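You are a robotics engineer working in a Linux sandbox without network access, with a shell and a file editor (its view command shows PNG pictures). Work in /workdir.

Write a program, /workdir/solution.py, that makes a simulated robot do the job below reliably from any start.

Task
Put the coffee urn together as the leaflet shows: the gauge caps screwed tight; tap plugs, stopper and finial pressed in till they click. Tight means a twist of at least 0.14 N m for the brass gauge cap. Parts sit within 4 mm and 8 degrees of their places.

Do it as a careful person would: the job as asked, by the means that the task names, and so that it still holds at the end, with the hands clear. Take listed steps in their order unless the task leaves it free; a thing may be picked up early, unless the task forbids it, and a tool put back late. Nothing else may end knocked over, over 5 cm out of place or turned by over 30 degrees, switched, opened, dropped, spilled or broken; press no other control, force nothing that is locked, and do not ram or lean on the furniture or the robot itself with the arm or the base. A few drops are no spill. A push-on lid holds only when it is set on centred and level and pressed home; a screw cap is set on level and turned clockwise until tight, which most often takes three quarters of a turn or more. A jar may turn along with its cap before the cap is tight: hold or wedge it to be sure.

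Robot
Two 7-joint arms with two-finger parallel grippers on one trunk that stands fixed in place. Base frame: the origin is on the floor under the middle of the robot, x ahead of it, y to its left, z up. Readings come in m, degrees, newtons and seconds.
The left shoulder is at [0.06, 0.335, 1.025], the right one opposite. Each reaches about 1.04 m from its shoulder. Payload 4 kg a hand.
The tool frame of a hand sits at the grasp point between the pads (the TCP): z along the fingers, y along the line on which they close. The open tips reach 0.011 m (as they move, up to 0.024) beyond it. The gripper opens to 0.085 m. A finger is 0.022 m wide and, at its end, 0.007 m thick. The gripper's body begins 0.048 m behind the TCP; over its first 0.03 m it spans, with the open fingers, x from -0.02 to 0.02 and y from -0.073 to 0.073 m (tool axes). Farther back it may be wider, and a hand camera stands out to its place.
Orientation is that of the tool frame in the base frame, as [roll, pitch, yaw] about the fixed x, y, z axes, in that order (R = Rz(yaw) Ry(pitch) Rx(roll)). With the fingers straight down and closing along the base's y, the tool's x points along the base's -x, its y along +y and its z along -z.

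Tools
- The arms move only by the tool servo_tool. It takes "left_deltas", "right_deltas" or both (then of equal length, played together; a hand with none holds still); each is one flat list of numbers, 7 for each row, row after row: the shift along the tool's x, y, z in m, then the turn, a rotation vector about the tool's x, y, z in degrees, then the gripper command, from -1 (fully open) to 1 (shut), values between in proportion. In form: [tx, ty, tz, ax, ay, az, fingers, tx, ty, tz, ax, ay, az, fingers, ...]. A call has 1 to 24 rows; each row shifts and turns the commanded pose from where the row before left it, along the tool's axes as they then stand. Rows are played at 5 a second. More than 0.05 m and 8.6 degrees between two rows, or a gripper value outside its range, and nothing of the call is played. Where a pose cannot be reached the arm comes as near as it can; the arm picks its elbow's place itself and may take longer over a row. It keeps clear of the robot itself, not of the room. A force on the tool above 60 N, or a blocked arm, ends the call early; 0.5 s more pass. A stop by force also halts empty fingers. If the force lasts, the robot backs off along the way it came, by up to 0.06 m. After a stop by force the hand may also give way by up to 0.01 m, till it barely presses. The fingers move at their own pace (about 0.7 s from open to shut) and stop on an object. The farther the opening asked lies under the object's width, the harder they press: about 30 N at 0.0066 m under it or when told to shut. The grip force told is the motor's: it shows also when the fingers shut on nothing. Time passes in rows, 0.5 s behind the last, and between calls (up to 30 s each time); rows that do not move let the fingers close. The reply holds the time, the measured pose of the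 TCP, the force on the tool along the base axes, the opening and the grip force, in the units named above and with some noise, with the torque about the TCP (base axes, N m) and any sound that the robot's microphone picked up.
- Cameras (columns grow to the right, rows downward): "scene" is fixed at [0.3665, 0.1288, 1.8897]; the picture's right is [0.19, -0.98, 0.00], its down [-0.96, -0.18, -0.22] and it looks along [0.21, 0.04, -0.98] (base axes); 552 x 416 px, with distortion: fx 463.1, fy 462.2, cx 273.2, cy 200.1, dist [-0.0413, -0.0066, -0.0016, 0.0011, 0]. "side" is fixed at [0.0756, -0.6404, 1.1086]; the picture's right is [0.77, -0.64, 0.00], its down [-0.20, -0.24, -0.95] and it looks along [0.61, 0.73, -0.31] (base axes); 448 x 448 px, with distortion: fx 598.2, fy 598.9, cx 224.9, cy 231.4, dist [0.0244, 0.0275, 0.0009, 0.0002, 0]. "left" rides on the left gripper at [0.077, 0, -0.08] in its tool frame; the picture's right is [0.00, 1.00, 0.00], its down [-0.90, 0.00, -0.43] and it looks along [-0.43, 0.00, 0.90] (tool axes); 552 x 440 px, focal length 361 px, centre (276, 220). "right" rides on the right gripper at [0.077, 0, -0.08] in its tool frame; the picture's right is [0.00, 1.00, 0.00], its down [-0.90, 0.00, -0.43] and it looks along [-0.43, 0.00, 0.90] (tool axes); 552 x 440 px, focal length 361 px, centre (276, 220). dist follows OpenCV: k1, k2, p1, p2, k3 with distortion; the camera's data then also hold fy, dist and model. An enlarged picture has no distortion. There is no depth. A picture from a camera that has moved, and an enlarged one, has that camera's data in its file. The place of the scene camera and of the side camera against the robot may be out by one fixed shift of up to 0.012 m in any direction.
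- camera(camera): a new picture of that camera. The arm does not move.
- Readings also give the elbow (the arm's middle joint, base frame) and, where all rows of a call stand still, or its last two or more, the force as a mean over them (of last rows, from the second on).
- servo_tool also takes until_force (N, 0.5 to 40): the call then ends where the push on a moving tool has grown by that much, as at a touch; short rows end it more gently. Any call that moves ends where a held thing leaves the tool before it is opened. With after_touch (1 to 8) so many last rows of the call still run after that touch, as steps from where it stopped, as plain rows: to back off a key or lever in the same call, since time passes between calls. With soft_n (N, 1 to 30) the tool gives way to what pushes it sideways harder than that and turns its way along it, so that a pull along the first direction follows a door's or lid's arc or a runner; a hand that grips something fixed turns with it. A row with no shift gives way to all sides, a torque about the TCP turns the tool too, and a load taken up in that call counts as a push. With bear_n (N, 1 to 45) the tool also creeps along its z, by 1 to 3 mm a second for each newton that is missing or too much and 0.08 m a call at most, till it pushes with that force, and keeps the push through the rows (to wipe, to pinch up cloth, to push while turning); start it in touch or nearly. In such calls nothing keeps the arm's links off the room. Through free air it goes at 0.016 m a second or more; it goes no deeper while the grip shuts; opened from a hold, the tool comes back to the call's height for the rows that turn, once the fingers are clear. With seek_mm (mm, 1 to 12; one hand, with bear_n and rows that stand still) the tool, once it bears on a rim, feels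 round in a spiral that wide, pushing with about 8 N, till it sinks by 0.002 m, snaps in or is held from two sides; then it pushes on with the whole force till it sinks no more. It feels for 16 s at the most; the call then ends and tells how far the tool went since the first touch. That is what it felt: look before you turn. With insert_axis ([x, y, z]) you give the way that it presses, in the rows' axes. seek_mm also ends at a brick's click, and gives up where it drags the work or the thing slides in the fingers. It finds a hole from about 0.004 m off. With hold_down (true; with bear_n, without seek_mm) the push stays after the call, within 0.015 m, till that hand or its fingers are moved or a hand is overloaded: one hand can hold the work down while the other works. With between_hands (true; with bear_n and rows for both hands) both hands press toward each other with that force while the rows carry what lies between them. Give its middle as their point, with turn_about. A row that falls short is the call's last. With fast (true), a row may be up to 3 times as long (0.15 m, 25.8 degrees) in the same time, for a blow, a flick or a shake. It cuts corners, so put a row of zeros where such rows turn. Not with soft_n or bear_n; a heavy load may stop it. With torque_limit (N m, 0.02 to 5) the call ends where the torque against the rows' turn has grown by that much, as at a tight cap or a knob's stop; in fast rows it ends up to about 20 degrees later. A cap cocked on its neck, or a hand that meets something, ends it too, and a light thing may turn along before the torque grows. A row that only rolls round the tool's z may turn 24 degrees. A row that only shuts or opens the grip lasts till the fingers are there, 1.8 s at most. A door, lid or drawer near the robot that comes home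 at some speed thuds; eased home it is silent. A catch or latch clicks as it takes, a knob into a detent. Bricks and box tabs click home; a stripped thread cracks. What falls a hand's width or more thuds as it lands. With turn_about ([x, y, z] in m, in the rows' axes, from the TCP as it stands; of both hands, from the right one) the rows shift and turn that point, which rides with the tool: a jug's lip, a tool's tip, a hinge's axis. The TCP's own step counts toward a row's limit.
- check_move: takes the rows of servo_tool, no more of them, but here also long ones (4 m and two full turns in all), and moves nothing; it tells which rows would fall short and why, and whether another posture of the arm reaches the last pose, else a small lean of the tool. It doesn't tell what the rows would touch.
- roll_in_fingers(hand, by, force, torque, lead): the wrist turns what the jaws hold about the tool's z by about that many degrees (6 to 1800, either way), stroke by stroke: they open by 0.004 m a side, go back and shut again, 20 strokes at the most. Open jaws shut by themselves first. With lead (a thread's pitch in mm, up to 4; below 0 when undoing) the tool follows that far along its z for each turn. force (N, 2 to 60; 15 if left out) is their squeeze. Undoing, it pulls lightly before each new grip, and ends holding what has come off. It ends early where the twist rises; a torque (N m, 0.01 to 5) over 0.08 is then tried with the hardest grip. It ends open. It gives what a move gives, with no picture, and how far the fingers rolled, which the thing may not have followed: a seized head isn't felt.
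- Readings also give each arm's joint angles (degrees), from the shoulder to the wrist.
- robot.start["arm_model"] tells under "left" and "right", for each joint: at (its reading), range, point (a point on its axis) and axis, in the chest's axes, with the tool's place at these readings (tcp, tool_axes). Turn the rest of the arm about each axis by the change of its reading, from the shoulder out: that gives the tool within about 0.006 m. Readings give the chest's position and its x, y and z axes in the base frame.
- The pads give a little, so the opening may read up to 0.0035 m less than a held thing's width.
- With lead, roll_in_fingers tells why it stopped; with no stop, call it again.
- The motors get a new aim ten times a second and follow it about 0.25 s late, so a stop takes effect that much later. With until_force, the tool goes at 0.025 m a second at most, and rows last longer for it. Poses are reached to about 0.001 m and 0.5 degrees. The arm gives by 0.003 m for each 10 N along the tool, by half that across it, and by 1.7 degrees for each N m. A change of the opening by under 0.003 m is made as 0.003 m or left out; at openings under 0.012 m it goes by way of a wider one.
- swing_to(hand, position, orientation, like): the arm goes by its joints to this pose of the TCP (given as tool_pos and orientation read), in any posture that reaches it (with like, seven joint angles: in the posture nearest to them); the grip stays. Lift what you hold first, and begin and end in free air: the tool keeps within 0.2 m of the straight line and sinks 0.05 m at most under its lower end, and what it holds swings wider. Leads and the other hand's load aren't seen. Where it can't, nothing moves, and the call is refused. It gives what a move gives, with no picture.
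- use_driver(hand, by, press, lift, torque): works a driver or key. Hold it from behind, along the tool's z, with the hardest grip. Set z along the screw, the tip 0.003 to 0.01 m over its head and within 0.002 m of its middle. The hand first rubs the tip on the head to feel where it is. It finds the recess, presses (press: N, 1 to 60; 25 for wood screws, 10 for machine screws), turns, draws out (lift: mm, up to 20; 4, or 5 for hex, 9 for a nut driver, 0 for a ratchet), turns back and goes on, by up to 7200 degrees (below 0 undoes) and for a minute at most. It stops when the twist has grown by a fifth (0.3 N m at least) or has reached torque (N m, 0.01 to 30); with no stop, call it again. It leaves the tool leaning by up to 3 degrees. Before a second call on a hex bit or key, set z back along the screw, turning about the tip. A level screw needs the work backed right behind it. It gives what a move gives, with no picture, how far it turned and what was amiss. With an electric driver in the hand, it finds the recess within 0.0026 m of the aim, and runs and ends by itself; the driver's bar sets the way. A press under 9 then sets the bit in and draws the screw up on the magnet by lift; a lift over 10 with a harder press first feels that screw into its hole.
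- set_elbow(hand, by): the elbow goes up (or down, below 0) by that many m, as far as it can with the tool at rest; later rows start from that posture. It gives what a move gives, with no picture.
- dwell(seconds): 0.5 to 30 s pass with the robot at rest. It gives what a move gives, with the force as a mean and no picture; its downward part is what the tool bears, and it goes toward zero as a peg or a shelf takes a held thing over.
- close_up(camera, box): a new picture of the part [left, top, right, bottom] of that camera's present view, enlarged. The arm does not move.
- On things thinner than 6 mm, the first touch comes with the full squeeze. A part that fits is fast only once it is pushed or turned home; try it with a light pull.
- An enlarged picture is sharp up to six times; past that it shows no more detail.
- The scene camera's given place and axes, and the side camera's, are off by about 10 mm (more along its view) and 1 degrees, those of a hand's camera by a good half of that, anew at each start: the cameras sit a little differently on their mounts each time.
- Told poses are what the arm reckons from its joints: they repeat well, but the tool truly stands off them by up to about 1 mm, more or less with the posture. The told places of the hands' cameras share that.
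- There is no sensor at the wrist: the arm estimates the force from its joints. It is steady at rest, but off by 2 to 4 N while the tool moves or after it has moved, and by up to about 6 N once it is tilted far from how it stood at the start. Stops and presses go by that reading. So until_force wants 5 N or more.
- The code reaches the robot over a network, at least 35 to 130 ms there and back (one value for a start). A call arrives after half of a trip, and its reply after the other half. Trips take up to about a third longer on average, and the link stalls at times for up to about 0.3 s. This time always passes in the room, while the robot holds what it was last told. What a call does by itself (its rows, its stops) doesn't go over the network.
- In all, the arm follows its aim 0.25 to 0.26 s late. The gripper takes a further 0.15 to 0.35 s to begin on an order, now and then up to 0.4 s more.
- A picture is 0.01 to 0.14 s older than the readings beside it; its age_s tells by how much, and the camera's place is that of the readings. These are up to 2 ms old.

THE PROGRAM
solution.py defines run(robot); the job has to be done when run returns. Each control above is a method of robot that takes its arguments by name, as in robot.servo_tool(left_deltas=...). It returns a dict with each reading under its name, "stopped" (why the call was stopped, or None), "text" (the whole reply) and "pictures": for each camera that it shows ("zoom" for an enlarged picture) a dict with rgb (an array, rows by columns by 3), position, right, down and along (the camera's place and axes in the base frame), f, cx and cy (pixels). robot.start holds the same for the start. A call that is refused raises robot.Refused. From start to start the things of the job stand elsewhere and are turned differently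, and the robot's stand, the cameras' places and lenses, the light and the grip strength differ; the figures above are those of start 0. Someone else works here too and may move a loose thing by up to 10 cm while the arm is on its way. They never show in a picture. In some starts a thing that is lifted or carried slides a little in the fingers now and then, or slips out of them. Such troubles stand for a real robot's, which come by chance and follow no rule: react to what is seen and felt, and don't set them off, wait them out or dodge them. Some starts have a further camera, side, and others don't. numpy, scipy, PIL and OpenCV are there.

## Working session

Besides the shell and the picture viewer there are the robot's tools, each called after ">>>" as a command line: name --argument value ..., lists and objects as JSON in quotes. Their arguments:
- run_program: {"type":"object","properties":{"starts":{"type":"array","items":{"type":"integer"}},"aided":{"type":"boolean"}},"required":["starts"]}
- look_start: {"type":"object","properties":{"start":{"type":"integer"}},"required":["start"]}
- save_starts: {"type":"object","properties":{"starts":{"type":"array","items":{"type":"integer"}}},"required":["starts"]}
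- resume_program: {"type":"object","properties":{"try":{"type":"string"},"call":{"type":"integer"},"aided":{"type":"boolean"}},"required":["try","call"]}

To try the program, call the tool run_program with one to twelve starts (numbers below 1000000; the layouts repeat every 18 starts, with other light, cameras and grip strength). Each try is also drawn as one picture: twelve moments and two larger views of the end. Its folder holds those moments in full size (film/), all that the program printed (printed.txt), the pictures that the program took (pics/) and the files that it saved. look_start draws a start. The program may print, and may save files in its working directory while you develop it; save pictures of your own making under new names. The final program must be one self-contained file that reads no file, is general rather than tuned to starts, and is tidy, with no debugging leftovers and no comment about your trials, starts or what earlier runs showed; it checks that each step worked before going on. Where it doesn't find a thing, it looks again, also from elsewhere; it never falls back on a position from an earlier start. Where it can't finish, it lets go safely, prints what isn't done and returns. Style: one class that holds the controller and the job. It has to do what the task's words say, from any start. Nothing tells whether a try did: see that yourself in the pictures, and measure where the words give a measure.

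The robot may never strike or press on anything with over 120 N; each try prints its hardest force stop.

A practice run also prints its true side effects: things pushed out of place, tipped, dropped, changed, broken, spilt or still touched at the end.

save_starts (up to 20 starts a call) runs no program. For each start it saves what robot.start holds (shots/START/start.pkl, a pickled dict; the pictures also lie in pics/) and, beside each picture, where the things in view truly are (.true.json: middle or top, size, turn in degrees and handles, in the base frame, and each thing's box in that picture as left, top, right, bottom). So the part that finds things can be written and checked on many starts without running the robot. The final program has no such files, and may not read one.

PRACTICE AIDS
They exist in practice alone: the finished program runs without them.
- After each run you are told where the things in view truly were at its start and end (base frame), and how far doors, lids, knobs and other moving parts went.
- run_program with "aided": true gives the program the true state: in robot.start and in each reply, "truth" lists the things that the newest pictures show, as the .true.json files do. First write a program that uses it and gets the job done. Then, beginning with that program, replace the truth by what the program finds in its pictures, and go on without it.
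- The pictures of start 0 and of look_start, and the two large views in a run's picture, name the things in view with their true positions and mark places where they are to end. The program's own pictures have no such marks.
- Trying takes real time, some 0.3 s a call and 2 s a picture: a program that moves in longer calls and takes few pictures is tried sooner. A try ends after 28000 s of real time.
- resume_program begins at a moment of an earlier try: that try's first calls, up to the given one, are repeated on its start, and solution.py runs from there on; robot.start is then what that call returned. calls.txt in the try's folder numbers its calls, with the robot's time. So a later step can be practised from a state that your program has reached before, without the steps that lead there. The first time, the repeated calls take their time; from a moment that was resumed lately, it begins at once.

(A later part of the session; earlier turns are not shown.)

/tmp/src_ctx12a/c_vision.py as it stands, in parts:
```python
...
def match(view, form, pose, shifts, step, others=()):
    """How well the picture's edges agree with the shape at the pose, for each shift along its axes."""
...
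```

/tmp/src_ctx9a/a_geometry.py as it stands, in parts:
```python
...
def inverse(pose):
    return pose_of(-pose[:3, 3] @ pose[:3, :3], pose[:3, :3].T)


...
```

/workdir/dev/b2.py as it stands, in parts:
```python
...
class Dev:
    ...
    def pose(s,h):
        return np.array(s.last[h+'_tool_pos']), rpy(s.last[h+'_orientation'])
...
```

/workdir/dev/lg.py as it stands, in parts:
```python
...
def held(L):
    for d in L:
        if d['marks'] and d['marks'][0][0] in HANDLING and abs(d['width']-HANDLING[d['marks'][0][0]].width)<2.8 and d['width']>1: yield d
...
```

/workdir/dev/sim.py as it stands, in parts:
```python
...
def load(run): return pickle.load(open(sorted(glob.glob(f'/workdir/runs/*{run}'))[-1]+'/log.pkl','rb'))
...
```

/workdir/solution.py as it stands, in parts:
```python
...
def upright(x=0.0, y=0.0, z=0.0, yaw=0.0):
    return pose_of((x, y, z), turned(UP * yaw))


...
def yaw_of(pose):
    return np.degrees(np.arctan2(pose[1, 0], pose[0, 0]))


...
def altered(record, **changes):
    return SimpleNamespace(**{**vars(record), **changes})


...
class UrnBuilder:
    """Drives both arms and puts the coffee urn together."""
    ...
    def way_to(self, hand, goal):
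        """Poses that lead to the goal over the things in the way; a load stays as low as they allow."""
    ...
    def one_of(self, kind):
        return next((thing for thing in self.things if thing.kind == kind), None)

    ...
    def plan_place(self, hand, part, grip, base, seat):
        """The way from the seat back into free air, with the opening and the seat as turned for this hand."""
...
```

```bash
cd /workdir; cat src/a_geometry.py
```

```text
"""Puts the coffee urn together as its leaflet shows.

The hands' cameras find each part by fitting a model of its edges to their pictures. A part is taken, measured in
the fingers, guided into its seat by sight and touch, and checked there before the next one follows.
All lengths are in millimetres and all angles in degrees, except in the calls to the robot.
"""
import functools
import itertools
import re
from types import SimpleNamespace

import cv2
import numpy as np
from numpy.linalg import inv as inverse
from scipy.optimize import least_squares
from scipy.spatial.transform import Rotation

UP = np.array([0.0, 0.0, 1.0])
NO_SHIFT = np.zeros((1, 3))


# ---------------------------------------------------------------- poses (4 x 4 matrices, mm)

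def pose_of(position=(0, 0, 0), rotation=None):
    pose = np.eye(4)
    pose[:3, 3] = position
    if rotation is not None:
        pose[:3, :3] = rotation
    return pose


def turned(degrees):
    """Rotation matrix of a rotation vector given in degrees."""
    return cv2.Rodrigues(np.radians(np.asarray(degrees, float)))[0]


def upright(x=0.0, y=0.0, z=0.0, yaw=0.0):
    return pose_of((x, y, z), turned(UP * yaw))


def nudged(pose, change, pivot=(0, 0, 0)):
    """The pose shifted and turned about a pivot, all six numbers along its own axes."""
    rotation = turned(change[3:])
    return pose @ pose_of(np.add(change[:3], pivot) - rotation @ pivot, rotation)


def shifted(pose, offset):
    return pose_of(offset) @ pose


def apply(pose, points):
    return np.asarray(points, float) @ pose[:3, :3].T + pose[:3, 3]


def yaw_of(pose):
    return np.degrees(np.arctan2(pose[1, 0], pose[0, 0]))


def lean_of(pose):
    return np.degrees(np.arccos(np.clip(pose[2, 2], -1, 1)))


def gap_between(a, b):
    """Distance (mm) and angle (degrees) from one pose to another."""
    turn = Rotation.from_matrix(a[:3, :3].T @ b[:3, :3])
    return np.linalg.norm(a[:3, 3] - b[:3, 3]), np.degrees(turn.magnitude())


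def squares(points):
    """The rows and columns of the points in a map of the floor with 400 by 400 squares of 5 mm."""
    return tuple(np.clip(points[:, :2].T / 5 + [[50], [200]], 0, 399).astype(int))


def hand_axes(heading, tilt):
    """Fingers down and tilted toward the heading, with the camera on the far, upper side."""
    return turned(UP * heading) @ turned((0, -tilt, 0)) @ np.diag([1.0, -1.0, -1.0])


def downward(tool):
    """Whether the fingers point down and close about level, as they have to near the table."""
    return tool[2, 2] < -0.4 and abs(tool[2, 1]) < 0.35


# ---------------------------------------------------------------- shapes

def shape(rings=(), bands=(), lines=(), sides=(), hull=(), tubes=(), boxes=(), colour=None, spots=()):
    """A thing in its own frame, with the origin under its middle and z up.

    Seen as edges: rings (z, radius[, x, y]), bands (rings that show only from the side), lines (from, to), and
    the outlines of round sides (z0, radius0, z1, radius1) and of a smooth body that spans the hull's points.
    Solid: tubes (z0, z1, outer, inner[, x, y]) and boxes (x0, x1, y0, y1, z0, z1).
    The spots are points of its surface that show its colour.
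    """
    def table(rows, width):
        return np.array([tuple(r) + (0,) * (width - len(r)) for r in rows], float).reshape(-1, width)
    bounds = [*boxes, *((x - r, x + r, y - r, y + r, z0, z1) for z0, z1, r, _, x, y in table(tubes, 6))]
    corners = [corner for box in bounds for corner in itertools.product(box[:2], box[2:4], box[4:])]
    return SimpleNamespace(rings=table(rings, 4), bands=table(bands, 4), lines=np.array(lines, float).reshape(-1, 2, 3),
                           sides=table(sides, 4), hull=table(hull, 3),
                           tubes=table(tubes, 6), boxes=table(boxes, 6), corners=table(corners, 3),
                           colour=colour, spots=table(spots, 3), warp=np.eye(4))


def altered(record, **changes):
    return SimpleNamespace(**{**vars(record), **changes})


def warped(form, warp):
    """How a shape looks once it is squeezed or turned (4 x 4) within its frame."""
    return altered(form, warp=warp, spots=apply(warp, form.spots))


def circle(z, radius, count=12):
    angles = np.arange(count) * 2 * np.pi / count
    return [(radius * np.cos(a), radius * np.sin(a), z) for a in angles]


def frame(x0, x1, y0, y1, z):
    corners = [(x0, y0, z), (x1, y0, z), (x1, y1, z), (x0, y1, z)]
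    return [(corners[i - 1], corners[i]) for i in range(4)]


def lathe(profile, bore=None, rings=(), **more):
    """A round thing from its profile of (z, radius) pairs; a bore is (z0, z1, radius)."""
    sides = [(*a, *b) for a, b in zip(profile, profile[1:]) if b[0] > a[0]]
    tubes = []
    for z0, r0, z1, r1 in sides:
        steps = np.linspace((z0, r0), (z1, r1), 2 + int(abs(r1 - r0) // 6))
        for (low, a), (high, b) in zip(steps, steps[1:]):
            hollow = bore is not None and bore[0] <= (low + high) / 2 <= bore[1]
            tubes.append((low, high, min(a, b), bore[2] if hollow else 0))
    mouths = [(z, bore[2]) for z in bore[:2]] if bore else []
    return shape(rings=[*profile, *mouths, *rings], sides=sides, tubes=tubes, **more)


def block(x, y, z0, z1):
    """The edges of a box that reaches x and y to either side."""
    return (frame(-x, x, -y, y, z0) + frame(-x, x, -y, y, z1)
            + [((a, b, z0), (a, b, z1)) for a in (-x, x) for b in (-y, y)])


def rounded(x, y, z0, z1, radius):
    """Points on the rounded corners of a box that reaches x and y to either side."""
    ways = np.array([way for way in itertools.product((0, 1, 2), repeat=3) if 2 in way], float)
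    corner = (x, y, (z1 - z0) / 2) + radius * (ways / np.linalg.norm(ways, axis=1, keepdims=True) - 1)
    return [point * signs + UP * (z0 + z1) / 2 for point in corner for signs in itertools.product((-1, 1), repeat=3)]


def edge_points(form, eye, spacing):
    """Points along the edges of a shape as seen from the eye, and the edges' directions."""
    points, directions, lines = [], [], list(form.lines)
    eye = apply(inverse(form.warp), eye)
    for z, radius, x, y in [*form.rings, *(form.bands if np.hypot(*eye[:2]) > 0.3 * abs(eye[2]) else ())]:
        count = int(np.clip(2 * np.pi * radius / spacing, 16, 120))
        angles = (np.arange(count) + 0.5) * 2 * np.pi / count
        points.append(np.c_[x + radius * np.cos(angles), y + radius * np.sin(angles), np.full(count, z)])
        directions.append(np.c_[-np.sin(angles), np.cos(angles), np.zeros(count)])
    if len(form.hull):
        rays = (form.hull - eye) @ np.linalg.svd(eye[None])[2].T
        rim = cv2.convexHull((1000 * rays[:, 1:] / rays[:, :1]).astype(np.float32), returnPoints=False)[:, 0]
        lines += zip(form.hull[rim], form.hull[np.roll(rim, 1)])
    for z0, r0, z1, r1 in form.sides:
        cosine = (r0 + (r1 - r0) * (eye[2] - z0) / (z1 - z0)) / max(np.hypot(*eye[:2]), 1e-6)
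        if abs(cosine) < 0.95:
            for a in np.arctan2(eye[1], eye[0]) + np.array([-1, 1]) * np.arccos(cosine):
                lines.append(np.array([(r * np.cos(a), r * np.sin(a), z) for z, r in ((z0, r0), (z1, r1))]))
    for start, end in lines:
        length = np.linalg.norm(end - start)
        along = (end - start) / length
        sight = (eye - start) / np.linalg.norm(eye - start)
        count = int(np.clip(length * np.linalg.norm(np.cross(along, sight)) / spacing + 0.5, 0, 50))
        points.append(start + np.outer((np.arange(count) + 0.5) / max(count, 1), end - start))
        directions.append(np.tile(along, (count, 1)))
    return apply(form.warp, np.vstack(points)), np.vstack(directions) @ form.warp[:3, :3].T


def hidden(form, points, eye, margin):
    """Which points the shape's solids, grown by the margin, hide from the eye."""
    points = apply(inverse(form.warp), points)
    rays = apply(inverse(form.warp), eye) - points
    rays = np.where(np.abs(rays) < 1e-9, 1e-9, rays)
    result = np.zeros(len(points), bool)
    for z0, z1, outer, inner, x, y in form.tubes:
        ends = (np.array([[z0 - margin], [z1 + margin]]) - points[:, 2]) / rays[:, 2]
        first, last = np.maximum(ends.min(0), 0), np.minimum(ends.max(0), 1)
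        flat, way = points[:, :2] - (x, y), rays[:, :2]
        nearest = np.clip(-(flat * way).sum(1) / (way * way).sum(1), first, last)
        radii = np.linalg.norm(flat + np.array([first, nearest, last])[..., None] * way, axis=2)
        result |= (first < last) & (radii[1] < outer + margin) & (radii.max(0) > (inner - margin) * (inner > 0))
    for box in form.boxes:
        ends = (np.array([box[0::2] - margin, box[1::2] + margin])[:, None] - points) / rays
        result |= np.maximum(ends.min(0).max(1), 0) < np.minimum(ends.max(0).min(1), 1)
    return result


def skin(form, spacing):
    """Points all over the surface of the shape's solids."""
    def spread(low, high):
        return np.linspace(low, high, 2 + int((high - low) // spacing))
    points = []
    for z0, z1, outer, _, x, y in form.tubes:
        points += [np.add(circle(z, outer, 8 + int(6 * outer // spacing)), (x, y, 0)) for z in spread(z0, z1)]
    for box in form.boxes:
        cells = np.stack(np.meshgrid(*(spread(*box[k:k + 2]) for k in (0, 2, 4))), -1).reshape(-1, 3)
        points.append(cells[((cells == box[0::2]) | (cells == box[1::2])).any(1)])
    return np.vstack(points)


def gaps_to(form, points, within):
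    """For each of the shape's solids its distance from the nearest point, below zero where one lies inside."""
    points = points[((points > form.corners.min(0) - within) & (points < form.corners.max(0) + within)).all(1)]
    if len(points) == 0:
        return []
    beyond = [np.maximum(box[0::2] - points, points - box[1::2]) for box in form.boxes]
    for z0, z1, outer, inner, x, y in form.tubes:
        radii = np.hypot(points[:, 0] - x, points[:, 1] - y)
        beyond.append(np.c_[np.maximum(radii - outer, inner - radii if inner else -outer),
                            np.maximum(z0 - points[:, 2], points[:, 2] - z1)])
    return [(np.linalg.norm(np.maximum(b, 0), axis=1) + np.minimum(b.max(1), 0)).min() for b in beyond]


def between(start, end, step, turn_step=8.0):
    """Poses in even steps along the straight way from start to end, the start left out."""
    turn = Rotation.from_matrix(start[:3, :3].T @ end[:3, :3]).as_rotvec(degrees=True)
    shift = end[:3, 3] - start[:3, 3]
    count = int(max(np.linalg.norm(shift) / step, np.linalg.norm(turn) / turn_step)) + 1
    return [pose_of(start[:3, 3] + share * shift, start[:3, :3] @ turned(share * turn))
            for share in np.arange(1, count + 1) / count]
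```

```bash
cd /workdir; cat dev/sim.py | head -60; cat > /tmp/w1.py <<'E'
import pickle,sys
exec(open('/workdir/solution.py').read())
L=pickle.load(open('/workdir/runs/068_start179/log.pkl','rb'))
v=L[137]
for t in v['things']: print(t.kind,t.seated,t.pose[:3,3].round(1))
b=UrnBuilder.__new__(UrnBuilder)
b.things=v['things']; b.table=v['table']; b.held=[t for t in b.things if t.kind=='pot'][0]
b.held.in_hand=inverse(v['tool'])@v['marks'][0][1]
b.fingers={'left':0,'right':85}; b.tool=lambda h:v['tool']; b.width=lambda h:v['width']; b.awkward=[]
urn=b.one_of('urn')
plan=b.plan_place('left',b.held,altered(b.held.grip,pose=inverse(b.held.in_hand)),urn,upright(z=90))
print('start',v['tool'][:3,3], (v['tool']@b.held.in_hand)[:3,3])
for p in b.way_to('left',plan.way[-1]): print(p[:3,3],(p@b.held.in_hand)[:3,3], yaw_of(p))
E
python3 /tmp/w1.py
```

```text
"""Offline replay of the fallen-part search on logged overview pictures."""
import pickle,glob,sys,time
exec(''.join(open(f).read() for f in sorted(glob.glob('/workdir/src/[a-e]_*.py')))+open('/workdir/dev/hooks.py').read())
def load(run): return pickle.load(open(sorted(glob.glob(f'/workdir/runs/*{run}'))[-1]+'/log.pkl','rb'))
def mk(d,rgb=None):
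    v=SimpleNamespace(**{**d,**developed(cv2.imdecode(d['png'],1) if rgb is None else rgb,d['white'])}); v.marks=[]
    v.gripper=gripper_shape(d['width'])[0]; return v
class Sim(UrnBuilder):
    def __init__(s,ds,kind):
        s.ds=[]
        for d in ds:
            if d['f']<400 and d['width']>80 and d['tool'][2,3]>1030 and all(np.linalg.norm(d['tool'][:3,3]-e['tool'][:3,3])>20 for e in s.ds): s.ds.append(d)
        d=s.ds[0]; s.things=[t for t in d['things'] if t.kind!=kind or t.seated]; s.table=d['table']; s.held=None; s.truth=s.ds[-1]['truth']; s.fallen={kind}; s.awkward=[]; s.last_seen={}; s.closes=[]
        s.mounts={d['hand']:d['mount'] for d in s.ds}
    def viewpoints(s,hand): return [d['tool'] for d in s.ds if d['hand']==hand]
    def look_from(s,hand,pose): s.cur=[d for d in s.ds if d['tool'] is pose][0]; s.truth=s.cur['truth']; return mk(s.cur)
    def look(s,hand,box):
        d=s.cur; k=552/(box[2]-box[0]); M=np.array([[k,0,(-box[0]+.5)*k-.5],[0,k,(-box[1]+.5)*k-.5]])
        v=mk({**d,'f':d['f']*k,'centre':(d['centre']-box[:2])*k},cv2.warpAffine(cv2.imdecode(d['png'],1),M,(552,440),flags=cv2.INTER_CUBIC)); s.closes.append(v); return v
def show(views,name='/workdir/v/a.png',c=4,sc=.6):
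    ims=[]
    for v in views:
        im=cv2.resize(v.rgb[...,::-1],None,fx=sc,fy=sc,interpolation=cv2.INTER_AREA)
        for k,p,q,px in v.marks[-1:]:
            for u in px*sc-.5: cv2.circle(im,(int(u[0]*16),int(u[1]*16)),10,(255,0,255),-1,cv2.LINE_AA,4)
            cv2.putText(im,f'{k} {q:.2f}',(2,12),0,.4,(0,255,255))
        ims.append(im)
    ims+=[ims[0]*0]*(-len(ims)%c); cv2.imwrite(name,np.vstack([np.hstack(ims[i:i+c]) for i in range(0,len(ims),c)]))
urn True [717.5 110.4 720.4]
grid True [566.7 109.  727.9]
basket False [715.9 493.2 720.4]
pot False [777.4 317.3 720.6]
spreader False [554.5 478.1 720.7]
tray True [566.7 109.  723.9]
lid False [ 842.6 -195.7  719.4]
rack False [ 645.3 -134.1  719.6]
blue plug True [567.5 150.9 810. ]
red plug True [568.   70.4 810.1]
glass True [624.   70.3 823.2]
glass True [623.9 150.8 823.2]
stopper True [717.2  12.  894.5]
cap True [623.2 150.6 906.2]
cap True [623.1  70.6 906.2]
finial False [706.3 -64.5 720.1]
seal True [622.7 150.2 915.2]
seal True [623.4  70.9 915.2]
start [768.5 370.3 891.4] [776.9  316.71 759.9 ]
[768.5  370.3  902.59] [776.9  316.71 771.09] -0.20000000000000007
[763.91 349.47 902.6 ] [770.92 295.91 771.  ] -1.7715307978540882
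[ 759.32  328.64 1069.79] [764.93 275.15 938.1 ] -3.343155652931098
[ 722.6   162.01 1069.9 ] [717.23 110.4  937.45] -15.91330995834047
```

```bash
cd /workdir; python3 - <<'E'
import glob,re,collections
Q=collections.defaultdict(list)
for f in sorted(glob.glob('runs/0[3-6]*_start*/out.txt')):
    kind=None; L=open(f).read().split('\n')
    for i,l in enumerate(L):
        m=re.match(r'   pick (.*?) (left|right)',l)
        if m: kind=m[1]
        m=re.match(r'   grip (-?[\d.]+)',l)
        if m:
            q=float(m[1]); Q[kind].append(q)
            if q<0.33: print(f.split('/')[1],kind,q,L[i-1].strip(),'|',[x[:80] for x in L[i+1:i+14] if not x.startswith(('#','   pic'))][:4])
import numpy as np
for k,v in Q.items(): print(k,len(v),np.percentile(v,[0,1,5,50]).round(2))
E
grep -n "examined pot\|Trying" runs/068_start179/out.txt | tail -32 | cut -c1-150
```

```text
032_start3 grid 0.28 pic 45 #107 | ['   share 0.04', '   height -0.33 | true-est [0.1 -0.2 0.5] tilt 0', '   seated grid [0.7 -2.2 -0.0] 0.26 | true-est [-0.2 5.4 0.2] tilt 0 at [-152.0 ']
032_start3 blue plug 0.27 pic 50 #129 | ['   share 0.41', '   base urn [0.9 0.3 1.1] 0.00 0.65', '   grip 0.30 | true-est [1.8 -0.5 -0.8] tilt 1', '   share 0.28']
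032_start3 blue plug 0.3 pic 51 #131 | ['   share 0.28', '   base urn [0.2 -0.1 0.4] -0.07 0.60', '   height 13.38 | true-est [1.8 0.4 -1.0] tilt 1', '   height 4.38 | true-est [1.0 -0.1 -1.0] tilt 1']
032_start3 red plug 0.28 pic 56 #154 | ['   share 0.41', '   base urn [-0.2 0.2 0.3] -0.05 0.69', '   grip 0.20 | true-est [-0.2 0.1 -1.3] tilt 1', '   share 0.27']
032_start3 red plug 0.2 pic 57 #156 | ['   share 0.27', '   base urn [0.4 -0.4 -0.4] -0.06 0.62', '   height 4.79 | true-est [0.1 0.5 -1.0] tilt 1', '   seated red plug [-0.1 0.4 0.1] 0.43 | true-est [0.2 0.2 -1.2] tilt 0 at [-150']
032_start3 glass 0.27 pic 69 #202 | ['   share 0.85', '   base urn [-0.2 0.6 0.1] -0.09 0.69', '   height 0.65 | true-est [-1.0 -1.0 -1.9] tilt 1', '   seated glass [1.5 -1.1 0.0] 0.49 | true-est [0.0 0.6 -2.2] tilt 0 at [-93.0 -']
032_start3 stopper 0.29 pic 101 #339 | ['   place 6.56 75.00', '   grip 0.29 | true-est [0.0 -0.6 -0.7] tilt 0', '   share 0.69', '   base urn [0.8 0.5 1.7] 0.09 0.75']
032_start3 stopper 0.29 pic 102 #342 | ['   share 0.69', '   base urn [0.8 0.5 1.7] 0.09 0.75', '   grip 0.28 | true-est [-0.2 -0.5 -1.5] tilt 0', '   share 0.62']
032_start3 stopper 0.28 pic 103 #344 | ['   share 0.62', '   base urn [-0.0 0.1 0.2] 0.04 0.77', '   height 8.48 | true-est [0.0 -0.3 -1.1] tilt 0', '   height 1.18 | true-est [0.4 -0.5 -1.8] tilt 1']
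032_start3 spreader 0.16 pic 125 #424 | ['   place 8.61 0.00', '   grip 0.34 | true-est [-1.3 -0.9 -1.0] tilt 0', '   share 0.53', '   base basket [-0.3 0.4 -0.0] -14.85 0.76']
032_start3 spreader 0.31 pic 127 #429 | ['   share 0.69', '   base basket [0.1 -0.2 -0.1] -14.85 0.64', '   height 1.51 | true-est [-2.1 0.8 -1.3] tilt 0', '   seated spreader [-1.8 0.5 -0.0] 0.54 | true-est [-0.1 -0.3 0.2] tilt 0 at [-3']
032_start5 grid 0.27 pic 41 #97 | ['   share 0.88', '   base tray [-0.6 0.3 0.0] -90.08 0.69', '   grip 0.04 | true-est [0.2 0.1 1.5] tilt 0', '   share 0.01']
032_start5 grid 0.04 pic 42 #100 | ['   share 0.01', '   height -1.56 | true-est [-0.2 -0.2 1.6] tilt 0', '   seated grid [1.8 2.0 -0.2] 0.47 | true-est [-2.3 -2.0 0.2] tilt 0 at [-152.0 ', '   confirm spreader [563.2 443.6 721.4] 0.60 0.40 ()']
032_start5 blue plug 0.27 pic 62 #152 | ['   share 0.31', '   base urn [0.1 0.1 -0.1] -0.11 0.59', '   height 5.56 | true-est [-0.5 0.5 -1.5] tilt 0', '   seated blue plug [-0.0 0.3 0.0] 0.39 | true-est [-0.6 -0.1 -0.9] tilt 1 at [-']
032_start5 red plug 0.22 pic 78 #208 | ['   share 0.38', '   base urn [0.4 -0.1 0.3] 0.05 0.65', '   grip 0.19 | true-est [0.2 0.7 -1.2] tilt 0', '   share 0.23']
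032_start5 red plug 0.19 pic 79 #210 | ['   share 0.23', '   base urn [-0.1 -0.0 0.0] 0.07 0.59', '   height 14.30 | true-est [-0.4 0.5 -2.0] tilt 1', '   height 5.30 | true-est [0.3 0.8 -1.1] tilt 1']
032_start5 basket 0.32 pic 136 #447 | ['   share 0.13', '   base urn [-0.5 0.3 0.7] 0.67 0.70', '   grip 0.31 | true-est [0.7 -0.8 1.0] tilt 2', '   share 0.15']
032_start5 basket 0.31 pic 137 #449 | ['   share 0.15', '   base urn [-0.0 0.2 0.7] 0.23 0.69', '   height -1.13 | true-est [0.4 -0.6 1.0] tilt 2', '   seated basket [-0.2 -1.7 -1.5] 0.74 | true-est [0.7 0.7 -0.6] tilt 0 at [0.0 ']
032_start5 spreader 0.03 pic 142 #470 | ['spreader: the spreader has slipped out of the fingers', '   confirm spreader [631.4 267.2 721.4] 0.69 0.44 ()', '   before [0.6 -0.1 -0.9] 0.61 | true-est [-0.0 0.8 -0.5] tilt 0']
032_start6 grid 0.25 pic 38 #95 | ['   share 0.01', '   height -0.55 | true-est [-0.5 -0.4 0.4] tilt 0', '   seated grid [0.8 3.6 -0.0] 0.31 | true-est [-0.8 -5.2 0.0] tilt 0 at [-150.0 ']
032_start6 blue plug 0.31 pic 43 #117 | ['   share 0.32', '   base urn [1.0 -0.8 0.1] -0.11 0.62', '   grip 0.34 | true-est [0.1 0.2 0.1] tilt 1', '   share 0.21']
032_start6 red plug 0.32 pic 50 #143 | ['   share 0.20', '   base urn [-0.2 0.1 0.1] -0.17 0.61', '   height 14.79 | true-est [-1.1 0.5 -0.9] tilt 0', '   height 5.69 | true-est [-0.9 0.6 -0.8] tilt 0']
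032_start6 cap 0.31 pic 86 #289 | ['   place 1.30 30.00', '   grip 0.30 | true-est [-2.2 0.6 0.0] tilt 0', '   share 0.54', '   base urn [0.9 -1.2 0.4] -0.10 0.70']
032_start6 cap 0.3 pic 87 #292 | ['   share 0.54', '   base urn [0.9 -1.2 0.4] -0.10 0.70', '   grip 0.35 | true-est [-1.8 -0.1 0.2] tilt 0', '   share 0.51']
032_start6 basket 0.25 pic 106 #375 | ['   place 0.78 -15.00', '   grip 0.24 | true-est [-0.6 -3.2 -4.2] tilt 5', '   share 0.14', '   base urn [0.0 -0.3 -0.3] -0.09 0.71']
032_start6 basket 0.24 pic 107 #378 | ['   share 0.14', '   base urn [0.0 -0.3 -0.3] -0.09 0.71', '   grip 0.24 | true-est [-1.2 -3.6 -4.2] tilt 5', '   share 0.15']
032_start6 basket 0.24 pic 108 #380 | ['   share 0.15', '   base urn [-0.0 -0.1 -0.8] -0.02 0.72', '   height 1.10 | true-est [-0.3 -0.7 -0.0] tilt 0', '   seated basket [0.2 -1.3 0.2] 0.76 | true-est [-0.3 -0.4 -0.2] tilt 0 at [0.0 ']
032_start7 tray -0.03 pic 36 #91 | ['tray: the tray has slipped out of the fingers', '   confirm spreader [555.2 460.0 720.6] 0.56 0.34 ()', '   confirm tray [531.6 105.4 720.7] 0.61 0.48 ()', '   before [-0.7 3.2 0.2] 0.59 | true-est [0.1 -0.5 3.1] tilt 0']
032_start7 tray 0.25 pic 43 #110 | ['   share 0.00', 'tray: the right hand did not get where it should: stopped in row 1 (right hand):', 'Traceback (most recent call last):', '  File "solution.py", line 1198, in run']
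032_start8 tray 0.3 pic 30 #64 | ['   place 3.44 -90.00', '   share 0.54', '   base urn [0.1 -1.8 1.7] 0.70 0.61', '   grip 0.33 | true-est [0.8 0.8 -2.4] tilt 1']
032_start9 grid 0.28 pic 44 #106 | ['   share 0.04', '   height -0.54 | true-est [0.3 0.4 0.4] tilt 0', '   seated grid [1.9 -2.5 -0.0] 0.53 | true-est [-2.0 2.6 -0.2] tilt 0 at [-151.0']
032_start9 red plug 0.32 pic 56 #153 | ['   share 0.23', '   base urn [0.0 -0.2 -0.2] -0.09 0.64', '   height 3.97 | true-est [-0.2 0.5 0.3] tilt 0', '   seated red plug [0.7 0.4 0.0] 0.50 | true-est [-0.5 0.1 0.3] tilt 0 at [-150.']
032_start9 pot 0.31 pic 108 #363 | ['   share 0.09', '   grip 0.30 | true-est [-3.4 1.4 2.5] tilt 1', '   share 0.04', '   height 86.84 | true-est [-5.0 0.2 2.1] tilt 3']
032_start9 pot 0.3 pic 109 #365 | ['   share 0.04', '   height 86.84 | true-est [-5.0 0.2 2.1] tilt 3', '   height 0.44 | true-est [-4.0 1.8 0.8] tilt 1', '   seated pot [-0.3 -0.8 0.2] 0.68 | true-est [0.5 0.1 -0.2] tilt 0 at [0.0 -1.0']
033_start10 blue plug 0.29 pic 54 #132 | ['   base urn [2.8 0.6 0.7] -0.31 0.50', '   grip 0.28 | true-est [0.5 -0.3 -0.8] tilt 0', '   base urn [-0.1 0.1 0.5] -0.23 0.43', '   height 19.70 | true-est [0.7 0.3 -1.5] tilt 0']
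033_start10 blue plug 0.28 pic 55 #134 | ['   base urn [-0.1 0.1 0.5] -0.23 0.43', '   height 19.70 | true-est [0.7 0.3 -1.5] tilt 0', '   height 7.00 | true-est [0.5 0.1 -0.8] tilt 0']
033_start10 red plug 0.3 pic 61 #158 | ['   base urn [-1.2 0.4 0.1] 0.18 0.60', '   grip 0.31 | true-est [0.0 0.1 -0.5] tilt 0', '   base urn [0.4 -0.4 -0.2] 0.29 0.46', '   height 17.97 | true-est [0.1 -0.0 -1.3] tilt 0']
033_start10 red plug 0.31 pic 62 #160 | ['   base urn [0.4 -0.4 -0.2] 0.29 0.46', '   height 17.97 | true-est [0.1 -0.0 -1.3] tilt 0', '   height 6.17 | true-est [0.1 0.5 -0.5] tilt 1']
033_start10 seal 0.02 pic 89 #251 | ['seal: the seal has slipped out of the fingers', '   confirm seal [622.6 -45.2 721.2] 0.54 0.75 ()', '   before [2.8 2.4 -0.0] 0.76 | true-est [0.7 -1.3 -1.6] tilt 0']
033_start10 seal 0.3 pic 101 #290 | ['   base urn [-0.1 0.0 -0.2] 0.22 0.61', '   grip 0.35 | true-est [-3.4 -0.1 -1.0] tilt 179', '   slid [2.5 -0.3 -1.0] 0.06', '   base urn [0.2 0.2 -0.2] 0.19 0.63']
033_start7 tray 0.24 pic 30 #64 | ['   place 3.37 -90.00', '   base urn [-0.3 -1.2 -0.4] 0.01 0.71', '   grip 0.19 | true-est [-0.8 34.9 0.1] tilt 2', '   slid [-6.7 -0.0 -1.5] 0.73']
033_start7 tray 0.19 pic 32 #70 | ['   slid [-6.7 -0.0 -1.5] 0.73', '   grip 0.25 | true-est [0.2 42.7 -0.4] tilt 2', '   slid [1.0 -0.3 -2.3] 2.54', '   height 2.40 | true-est [0.3 41.6 2.8] tilt 5']
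033_start7 tray 0.25 pic 33 #73 | ['   slid [1.0 -0.3 -2.3] 2.54', '   height 2.40 | true-est [0.3 41.6 2.8] tilt 5', '   seated tray [-152.0 -3.3 5.1] 0.43 | true-est [-0.1 44.2 4.3] tilt 5 at [-152']
035_start10 red plug 0.32 pic 65 #165 | ['   base urn [0.4 -0.0 -0.5] 0.14 0.62', '   height 4.90 | true-est [0.2 0.8 0.6] tilt 0', '   seated red plug [0.2 0.4 -1.0] 0.45 0.60 | true-est [0.5 -0.1 1.6] tilt 1 at ']
035_start10 seal 0.01 pic 93 #264 | ['seal: the seal has slipped out of the fingers', '   confirm seal [640.8 -44.6 719.2] 0.28 0.25 ()']
035_start11 grid -0.0 pic 33 #89 | ['grid: the grid has slipped out of the fingers', '   confirm grid [647.9 289.7 718.5] 0.93 0.81 ()', '   before [0.6 0.3 0.7] 0.73 | true-est [0.5 1.0 0.8] tilt 0']
035_start12 red plug 0.29 pic 55 #151 | ['   height 4.15 | true-est [-0.6 0.9 -0.6] tilt 1', '   seated red plug [0.2 -0.3 -1.9] 0.44 0.48 | true-est [-1.1 0.8 1.5] tilt 0 at']
035_start12 seal 0.14 pic 81 #245 | ['   slid [6.6 0.1 -2.7] 0.01', 'seal: the seal has slipped out of the fingers', '   gone cap 0.00', '   confirm cap [528.0 -142.7 720.5] 0.77 0.51 (0.33)']
035_start7 grid 0.01 pic 41 #98 | ['grid: the grid has slipped out of the fingers', '   confirm grid [651.7 285.8 718.4] 0.91 0.80 ()', '   confirm spreader [554.5 460.8 720.3] 0.55 0.33 ()', '   before [-0.3 -0.3 0.8] 0.67 | true-est [-0.4 0.5 0.8] tilt 0']
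035_start7 seal 0.04 pic 81 #242 | ['   slid [3.0 -0.7 -0.4] 0.12', 'seal: the seal has slipped out of the fingers', '   confirm seal [528.4 -38.7 720.0] 0.49 0.81 ()', '   before [-0.9 0.4 -0.0] 0.88 | true-est [0.5 0.3 -0.5] tilt 0']
035_start8 seal 0.01 pic 74 #222 | ['seal: the seal has slipped out of the fingers', '   confirm seal [496.1 -44.6 720.4] 0.54 0.79 ()', '   before [-0.5 -0.0 -0.2] 0.88 | true-est [-0.7 -0.4 -0.7] tilt 180']
045_start11 blue plug 0.29 pic 40 #118 | ['   base urn [1.4 0.4 0.9] -0.03 0.67', '   grip 0.34 | true-est [-0.2 0.0 -2.0] tilt 0', '   base urn [-0.0 0.1 -0.0] -0.10 0.63', '   height 6.84 | true-est [-0.0 0.5 -1.6] tilt 1']
045_start11 cap 0.03 pic 99 #354 | ['cap: the cap has slipped out of the fingers', '   confirm cap [642.4 -67.0 719.8] 0.68 0.63 (0.44)', '   before [-0.2 -0.3 -0.1] 0.64 | true-est [-0.2 0.3 0.3] tilt 0']
045_start13 blue plug 0.32 pic 43 #120 | ['   base urn [-1.3 1.0 -1.2] -0.21 0.56', '   grip 0.33 | true-est [-0.3 -0.2 1.0] tilt 0', '   base urn [-0.0 0.1 0.4] -0.22 0.60', '   height 4.42 | true-est [0.2 0.2 1.1] tilt 1']
045_start13 red plug 0.28 pic 50 #145 | ['   base urn [0.1 0.1 -0.2] 0.13 0.60', '   grip 0.24 | true-est [-0.6 -0.1 0.4] tilt 0', '   height 4.28 | true-est [-0.1 0.7 0.4] tilt 0']
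045_start13 red plug 0.24 pic 51 #147 | ['   height 4.28 | true-est [-0.1 0.7 0.4] tilt 0', '   seated red plug [0.3 0.4 -2.0] 0.40 0.50 | true-est [-0.2 -0.1 2.7] tilt 0 at']
045_start13 seal 0.05 pic 71 #220 | ['seal: the seal has slipped out of the fingers', '   confirm seal [539.8 -53.0 719.0] 0.51 0.79 ()', '   before [0.4 -0.5 -0.1] 0.84 | true-est [0.8 -0.6 0.6] tilt 0']
045_start13 basket 0.01 pic 120 #420 | ['basket: the basket has slipped out of the fingers', '   confirm basket [735.4 429.6 721.0] 0.79 0.72 ()', '   before [-0.6 0.1 -0.2] 0.79 | true-est [-0.8 0.3 -1.2] tilt 0']
047_start15 blue plug 0.3 pic 44 #123 | ['   base urn [-0.5 0.0 -0.1] -0.14 0.67', '   height 14.59 | true-est [2.6 0.4 0.6] tilt 0', '   height 5.09 | true-est [2.0 0.5 0.1] tilt 0']
048_start16 blue plug 0.28 pic 100 #241 | ['   base urn [-0.2 0.1 -0.1] -0.14 0.61', '   height 4.60 | true-est [-1.4 0.9 2.4] tilt 4']
048_start16 seal 0.31 pic 460 #1043 | ['   place 6.90 30.00', '   grip 0.63 | true-est [0.0 0.2 1.3] tilt 1', '   base urn [-0.7 0.7 -0.0] 0.44 0.63', '   grip 0.66 | true-est [-0.1 0.4 0.9] tilt 1']
049_start112 red plug 0.3 pic 51 #147 | ['   base urn [-0.3 -0.6 0.6] 0.00 0.66', '   grip 0.26 | true-est [-0.4 -0.7 -0.2] tilt 0', '   height 4.66 | true-est [0.3 -0.1 0.2] tilt 0']
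049_start112 red plug 0.26 pic 52 #149 | ['   height 4.66 | true-est [0.3 -0.1 0.2] tilt 0', '   seated red plug [-0.0 0.2 -1.0] 0.37 0.52 | true-est [0.3 -0.2 0.9] tilt 0 at']
049_start113 red plug 0.29 pic 85 #223 | ['   height 14.53 | true-est [-0.0 -0.0 0.4] tilt 0', '   height 5.33 | true-est [0.2 0.1 -0.4] tilt 0', '   seated red plug [0.3 0.4 -1.0] 0.43 0.56 | true-est [-0.7 -0.5 1.0] tilt 1 at']
049_start114 red plug 0.29 pic 63 #170 | ['   base urn [-0.0 -0.2 -0.3] 0.05 0.63', '   height 5.20 | true-est [-0.7 0.3 -0.3] tilt 0', '   seated red plug [-0.1 0.8 -0.9] 0.41 0.56 | true-est [-0.7 -0.4 0.9] tilt 0 a']
049_start115 red plug 0.28 pic 51 #148 | ['   base urn [-0.2 0.2 0.1] -0.06 0.66', '   grip 0.22 | true-est [-0.6 0.2 0.0] tilt 0', '   height 5.00 | true-est [0.0 -0.1 -0.0] tilt 0']
049_start115 red plug 0.22 pic 52 #150 | ['   height 5.00 | true-est [0.0 -0.1 -0.0] tilt 0', '   seated red plug [0.6 0.2 -1.0] 0.42 0.48 | true-est [-0.4 -0.2 1.1] tilt 1 at']
068_start179 pot 0.16 pic 138 #484 | ['Trying again: the left hand did not get where it should: stopped in row 5 (left ', 'Trying again: the pot has slipped out of the fingers.', '   base urn [-0.0 -0.4 -0.2] -0.09 0.30', '   seated pot [2.9 -3.7 6.0] 0.14 0.11 ']
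tray 318 [-0.03  0.25  0.5   0.67]
grid 324 [0.   0.25 0.48 0.89]
blue plug 281 [0.27 0.28 0.34 0.54]
red plug 271 [0.19 0.22 0.3  0.5 ]
glass 547 [0.27 0.39 0.5  0.66]
seal 650 [0.01 0.3  0.53 0.66]
cap 551 [0.03 0.44 0.51 0.67]
stopper 253 [0.28 0.34 0.46 0.57]
pot 257 [0.16 0.32 0.43 0.58]
basket 264 [0.01 0.25 0.58 0.69]
spreader 280 [0.03 0.33 0.49 0.71]
lid 252 [0.39 0.49 0.55 0.61]
finial 255 [0.37 0.41 0.45 0.68]
733:   examined pot [545.6 125.2 779.4] 85.00 (0.23 0.18) True 
737:   examined pot [683.2 507.6 800.4] 132.27 (0.21 0.18) False 
741:   examined pot [701.6 178.2 840.6] 85.00 (0.23 0.12) False 
759:   examined pot [685.2 -133.7 808.6] 72.68 (0.43 0.02) False 
763:   examined pot [683.1 40.3 794.6] 111.87 (0.45 0.02) False 
767:   examined pot [690.8 -137.2 826.2] 72.68 (0.43 0.10) False 
783:   examined pot [546.6 53.4 785.3] 85.00 (0.27 0.12) True 
787:   examined pot [640.5 -79.4 799.1] 53.81 (0.43 0.01) False 
791:   examined pot [669.3 -167.6 810.5] 85.00 (0.47 0.10) False 
809:   examined pot [606.3 183.7 827.4] 112.03 (0.32 0.08) False 
813:   examined pot [684.6 508.0 800.5] 132.33 (0.19 0.21) False 
817:   examined pot [472.1 132.5 782.5] 85.00 (0.38 0.12) True 
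835:   examined pot [725.8 125.0 951.8] 115.06 (0.47 0.40) True 
836:Trying again: there is no room to take the pot.
858:   examined pot [807.3 602.6 786.4] 76.77 (0.58 0.02) True 
862:   examined pot [808.0 518.2 786.5] 76.71 (0.58 0.02) True 
866:   examined pot [694.9 467.9 800.5] 132.37 (0.13 0.19) False 
882:   examined pot [557.6 173.5 802.4] 126.84 (0.28 0.06) True 
886:   examined pot [545.2 124.2 787.4] 81.68 (0.30 0.18) True 
890:   examined pot [754.1 194.6 832.5] 119.78 (0.21 0.04) False 
908:   examined pot [685.0 38.1 794.5] 111.66 (0.39 0.00) False 
912:   examined pot [680.2 -108.1 794.4] 72.47 (0.37 0.07) True 
916:   examined pot [692.7 -133.9 832.6] 72.48 (0.42 0.11) False 
932:   examined pot [546.4 58.4 779.4] 85.00 (0.24 0.11) True 
936:   examined pot [705.7 -73.5 806.5] 54.02 (0.22 0.09) True 
940:   examined pot [668.7 -168.5 807.5] 85.00 (0.46 0.11) True 
958:   examined pot [604.4 184.8 824.7] 111.38 (0.39 0.10) False 
962:   examined pot [682.1 511.1 798.9] 125.45 (0.17 0.23) False 
966:   examined pot [470.5 131.8 781.6] 87.91 (0.35 0.08) True 
984:   examined pot [683.3 462.8 779.4] 85.00 (0.09 0.10) False 
988:   examined pot [727.1 126.4 953.0] 114.01 (0.34 0.56) True 
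989:Trying again: there is no room to take the pot.
```

```bash
cd /workdir; cat tools/resume.py; cat dev/drop.py; grep -n "def fit_in_fingers" -A28 src/c_vision.py
```

```text
"""python3 tools/resume.py RUN CALL [steps done] [kind lost] -> /tmp/r.py, a hook that restores the program's knowledge."""
import sys,pickle,base64,numpy as np
from types import SimpleNamespace
run,n=sys.argv[1],int(sys.argv[2])
ds=pickle.load(open(f'/workdir/runs/{run}/log.pkl','rb'))
d=[x for x in ds if x['n']>=n][0]
things=[SimpleNamespace(kind=t.kind,seated=t.seated,pose=t.pose) for t in d['things']]
done=int(sys.argv[3]) if len(sys.argv)>3 else sum(t.seated for t in things)-1
st=dict(things=things,table=d['table'],mounts={x['hand']:x['mount'] for x in ds if x['n']<=d['n']},whites={x['hand']:x['white'] for x in ds},done=done,lost=sys.argv[4:] )
print([(t.kind,t.seated) for t in things],done)
open('/tmp/r.py','w').write(f'''
import base64
ST=pickle.loads(base64.b64decode({base64.b64encode(pickle.dumps(st))!r}))
def _assemble(self,steps):
    self.things,self.table,self.mounts,self.whites=ST['things'],ST['table'],ST['mounts'],ST['whites']
    del steps[:ST['done']]
    if ST['lost']:
        self.fallen.add(ST['lost'][0]); self.last_seen[ST['lost'][0]]=float(ST['lost'][1])
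        del steps[int(ST['lost'][2]):]
    for h in SIDES: self.fingers[h]=self.width(h)
    while steps:
        self.awkward=[]
        part=self.persist(20,self.put_in,*steps[0])
        if part.kind=='cap':
            part.rolled=0; self.persist(3,self.tighten,part)
        steps.pop(0)
UrnBuilder.assemble=_assemble
_init0=UrnBuilder.__init__
def _init1(self,robot):
    fake=dict(position=[0,0,0],right=[1,0,0],down=[0,1,0],along=[0,0,1])
    robot.start['pictures']=dict(left=fake,right=fake)
    _init0(self,robot)
UrnBuilder.__init__=_init1
''')

# ---- forced drops
import random
DROPS={}
FUSE=(3,22)
_call3=UrnBuilder.call
def _call4(self,control,**k):
    part=self.held
    if control=='servo_tool' and part is not None and DROPS.get(part.kind) and 'until_force' not in k and 'bear_n' not in k:
        h=part.hand; key=h+'_deltas'
        if key in k:
            rows=np.array(k[key]).reshape(-1,7)
            if not hasattr(part,'fuse'): part.fuse=self.rng.randint(*FUSE)
            if np.abs(rows[:,:3]).max()>1e-4:
                if part.fuse<len(rows):
                    DROPS[part.kind]-=1; i=part.fuse; del part.fuse
                    rows=rows[:i+3].copy(); rows[max(i-1,0):,6]=1-(max(self.width(h),part.grip.width)+4)/42.5
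                    rows=np.r_[rows,[[0]*6+[rows[-1,6]]]]
                    _call3(self,control,**{key:rows[:24].ravel().tolist()})
                    r=_call3(self,control,**{key:[0.]*6+[1-self.fingers[h]/42.5]})
                    self.note('!','forced drop',part.kind,self.tool(h)[:3,3])
                    return {**r,'stopped':'the held thing left the tool'}
                part.fuse-=len(rows)
    return _call3(self,control,**k)
UrnBuilder.call=_call4
_init=UrnBuilder.__init__
def _init2(self,robot):
    _init(self,robot); self.rng=random.Random(int(abs(robot.start['left_tool_pos'][0]*1e5)+np.asarray(robot.start['pictures']['left']['rgb']).sum()))
UrnBuilder.__init__=_init2
_persist=UrnBuilder.persist
def _persist2(self,attempts,step,*a):
    try: return _persist(self,attempts,step,*a)
    except Exception as e:
        if step.__name__!='put_in' or not isinstance(e,(RuntimeError,LookupError)) or isinstance(e,(KeyError,IndexError)): raise
        print('GAVE UP',a[0],e)
        for t in self.truth:
            if t['name']==NAMES[a[0]]: print('TRUE',t['name'],t['centre'],t['tilt'],t['yaw'])
        if self.held: self.withdraw(self.held.hand,0)
        self.held=None
        self.skip=True
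        return SimpleNamespace(kind='none')
UrnBuilder.persist=_persist2
_tighten=UrnBuilder.tighten
UrnBuilder.tighten=lambda self,cap,attempt: None
242:def fit_in_fingers(view, form, known, others, wide):
243-    """The pose of a held part that may have slid since it was known, and its likeness."""
244-    spot = apply(inverse(known) @ view.tool, (0, 0, 12))
245-    sight = spot - apply(inverse(known) @ view.tool, view.mount[:3, 3])
246-    sight /= np.linalg.norm(sight)
247-    across = np.cross(sight, (0, 1, 0))
248-    if wide:
249-        sway = 2.0 if abs(spot[1]) > 20 else 0.3
250-        spreads = [2, 0.4, 2, sway, 1.5, sway]
251-        starts = [home_in(view, form, known, (6, 0, 7.5), 1.5, (0, 0, 0), others, spot),
252-                  home_in(view, form, known, (4, 0, 4), 2, (3.5 * sway, 0, 0), others, spot)]
253-    else:
254-        spreads = [2, 0.4, 2, 0.3, 0.4, 0]
255-        shifts = np.outer(np.arange(-7, 7.1, 0.5), across)
256-        starts = [known @ pose_of(shifts[agreement(view, form, known, shifts, 1, others).argmax()])]
257-    fits = [refine([view], form, pose, spreads, others, spot) for pose in (known, *starts)]
258-    qualities = [likeness(view, form, pose, others) - 0.04 * (pose is not fits[0]) for pose in fits]
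259-    pose = fits[np.argmax(qualities)]
260-    if not wide:  # A small part's size in the picture tells too little of its distance.
261-        pose = pose @ pose_of(sight * (sight @ (apply(inverse(pose) @ known, spot) - spot)))
262-    return pose, max(qualities)
263-
264-
265-def triangulate(first, second, form, pose, depths, others=()):
266-    """The pose as fitted in the first view, moved along the line of sight to where the second bears it out best."""
267-    sight = pose[:3, 3] - eye_of(first)
268-    trials = [shifted(pose, sight / sight[2] * depth) for depth in depths]
269-    fits = [refine([second], form, trial, [0.4, 0.4, 0.1, 0, 0, 0], others, reaches=(0.5,)) for trial in trials]
270-    qualities = [likeness(second, form, fit, others) for fit in fits]
```

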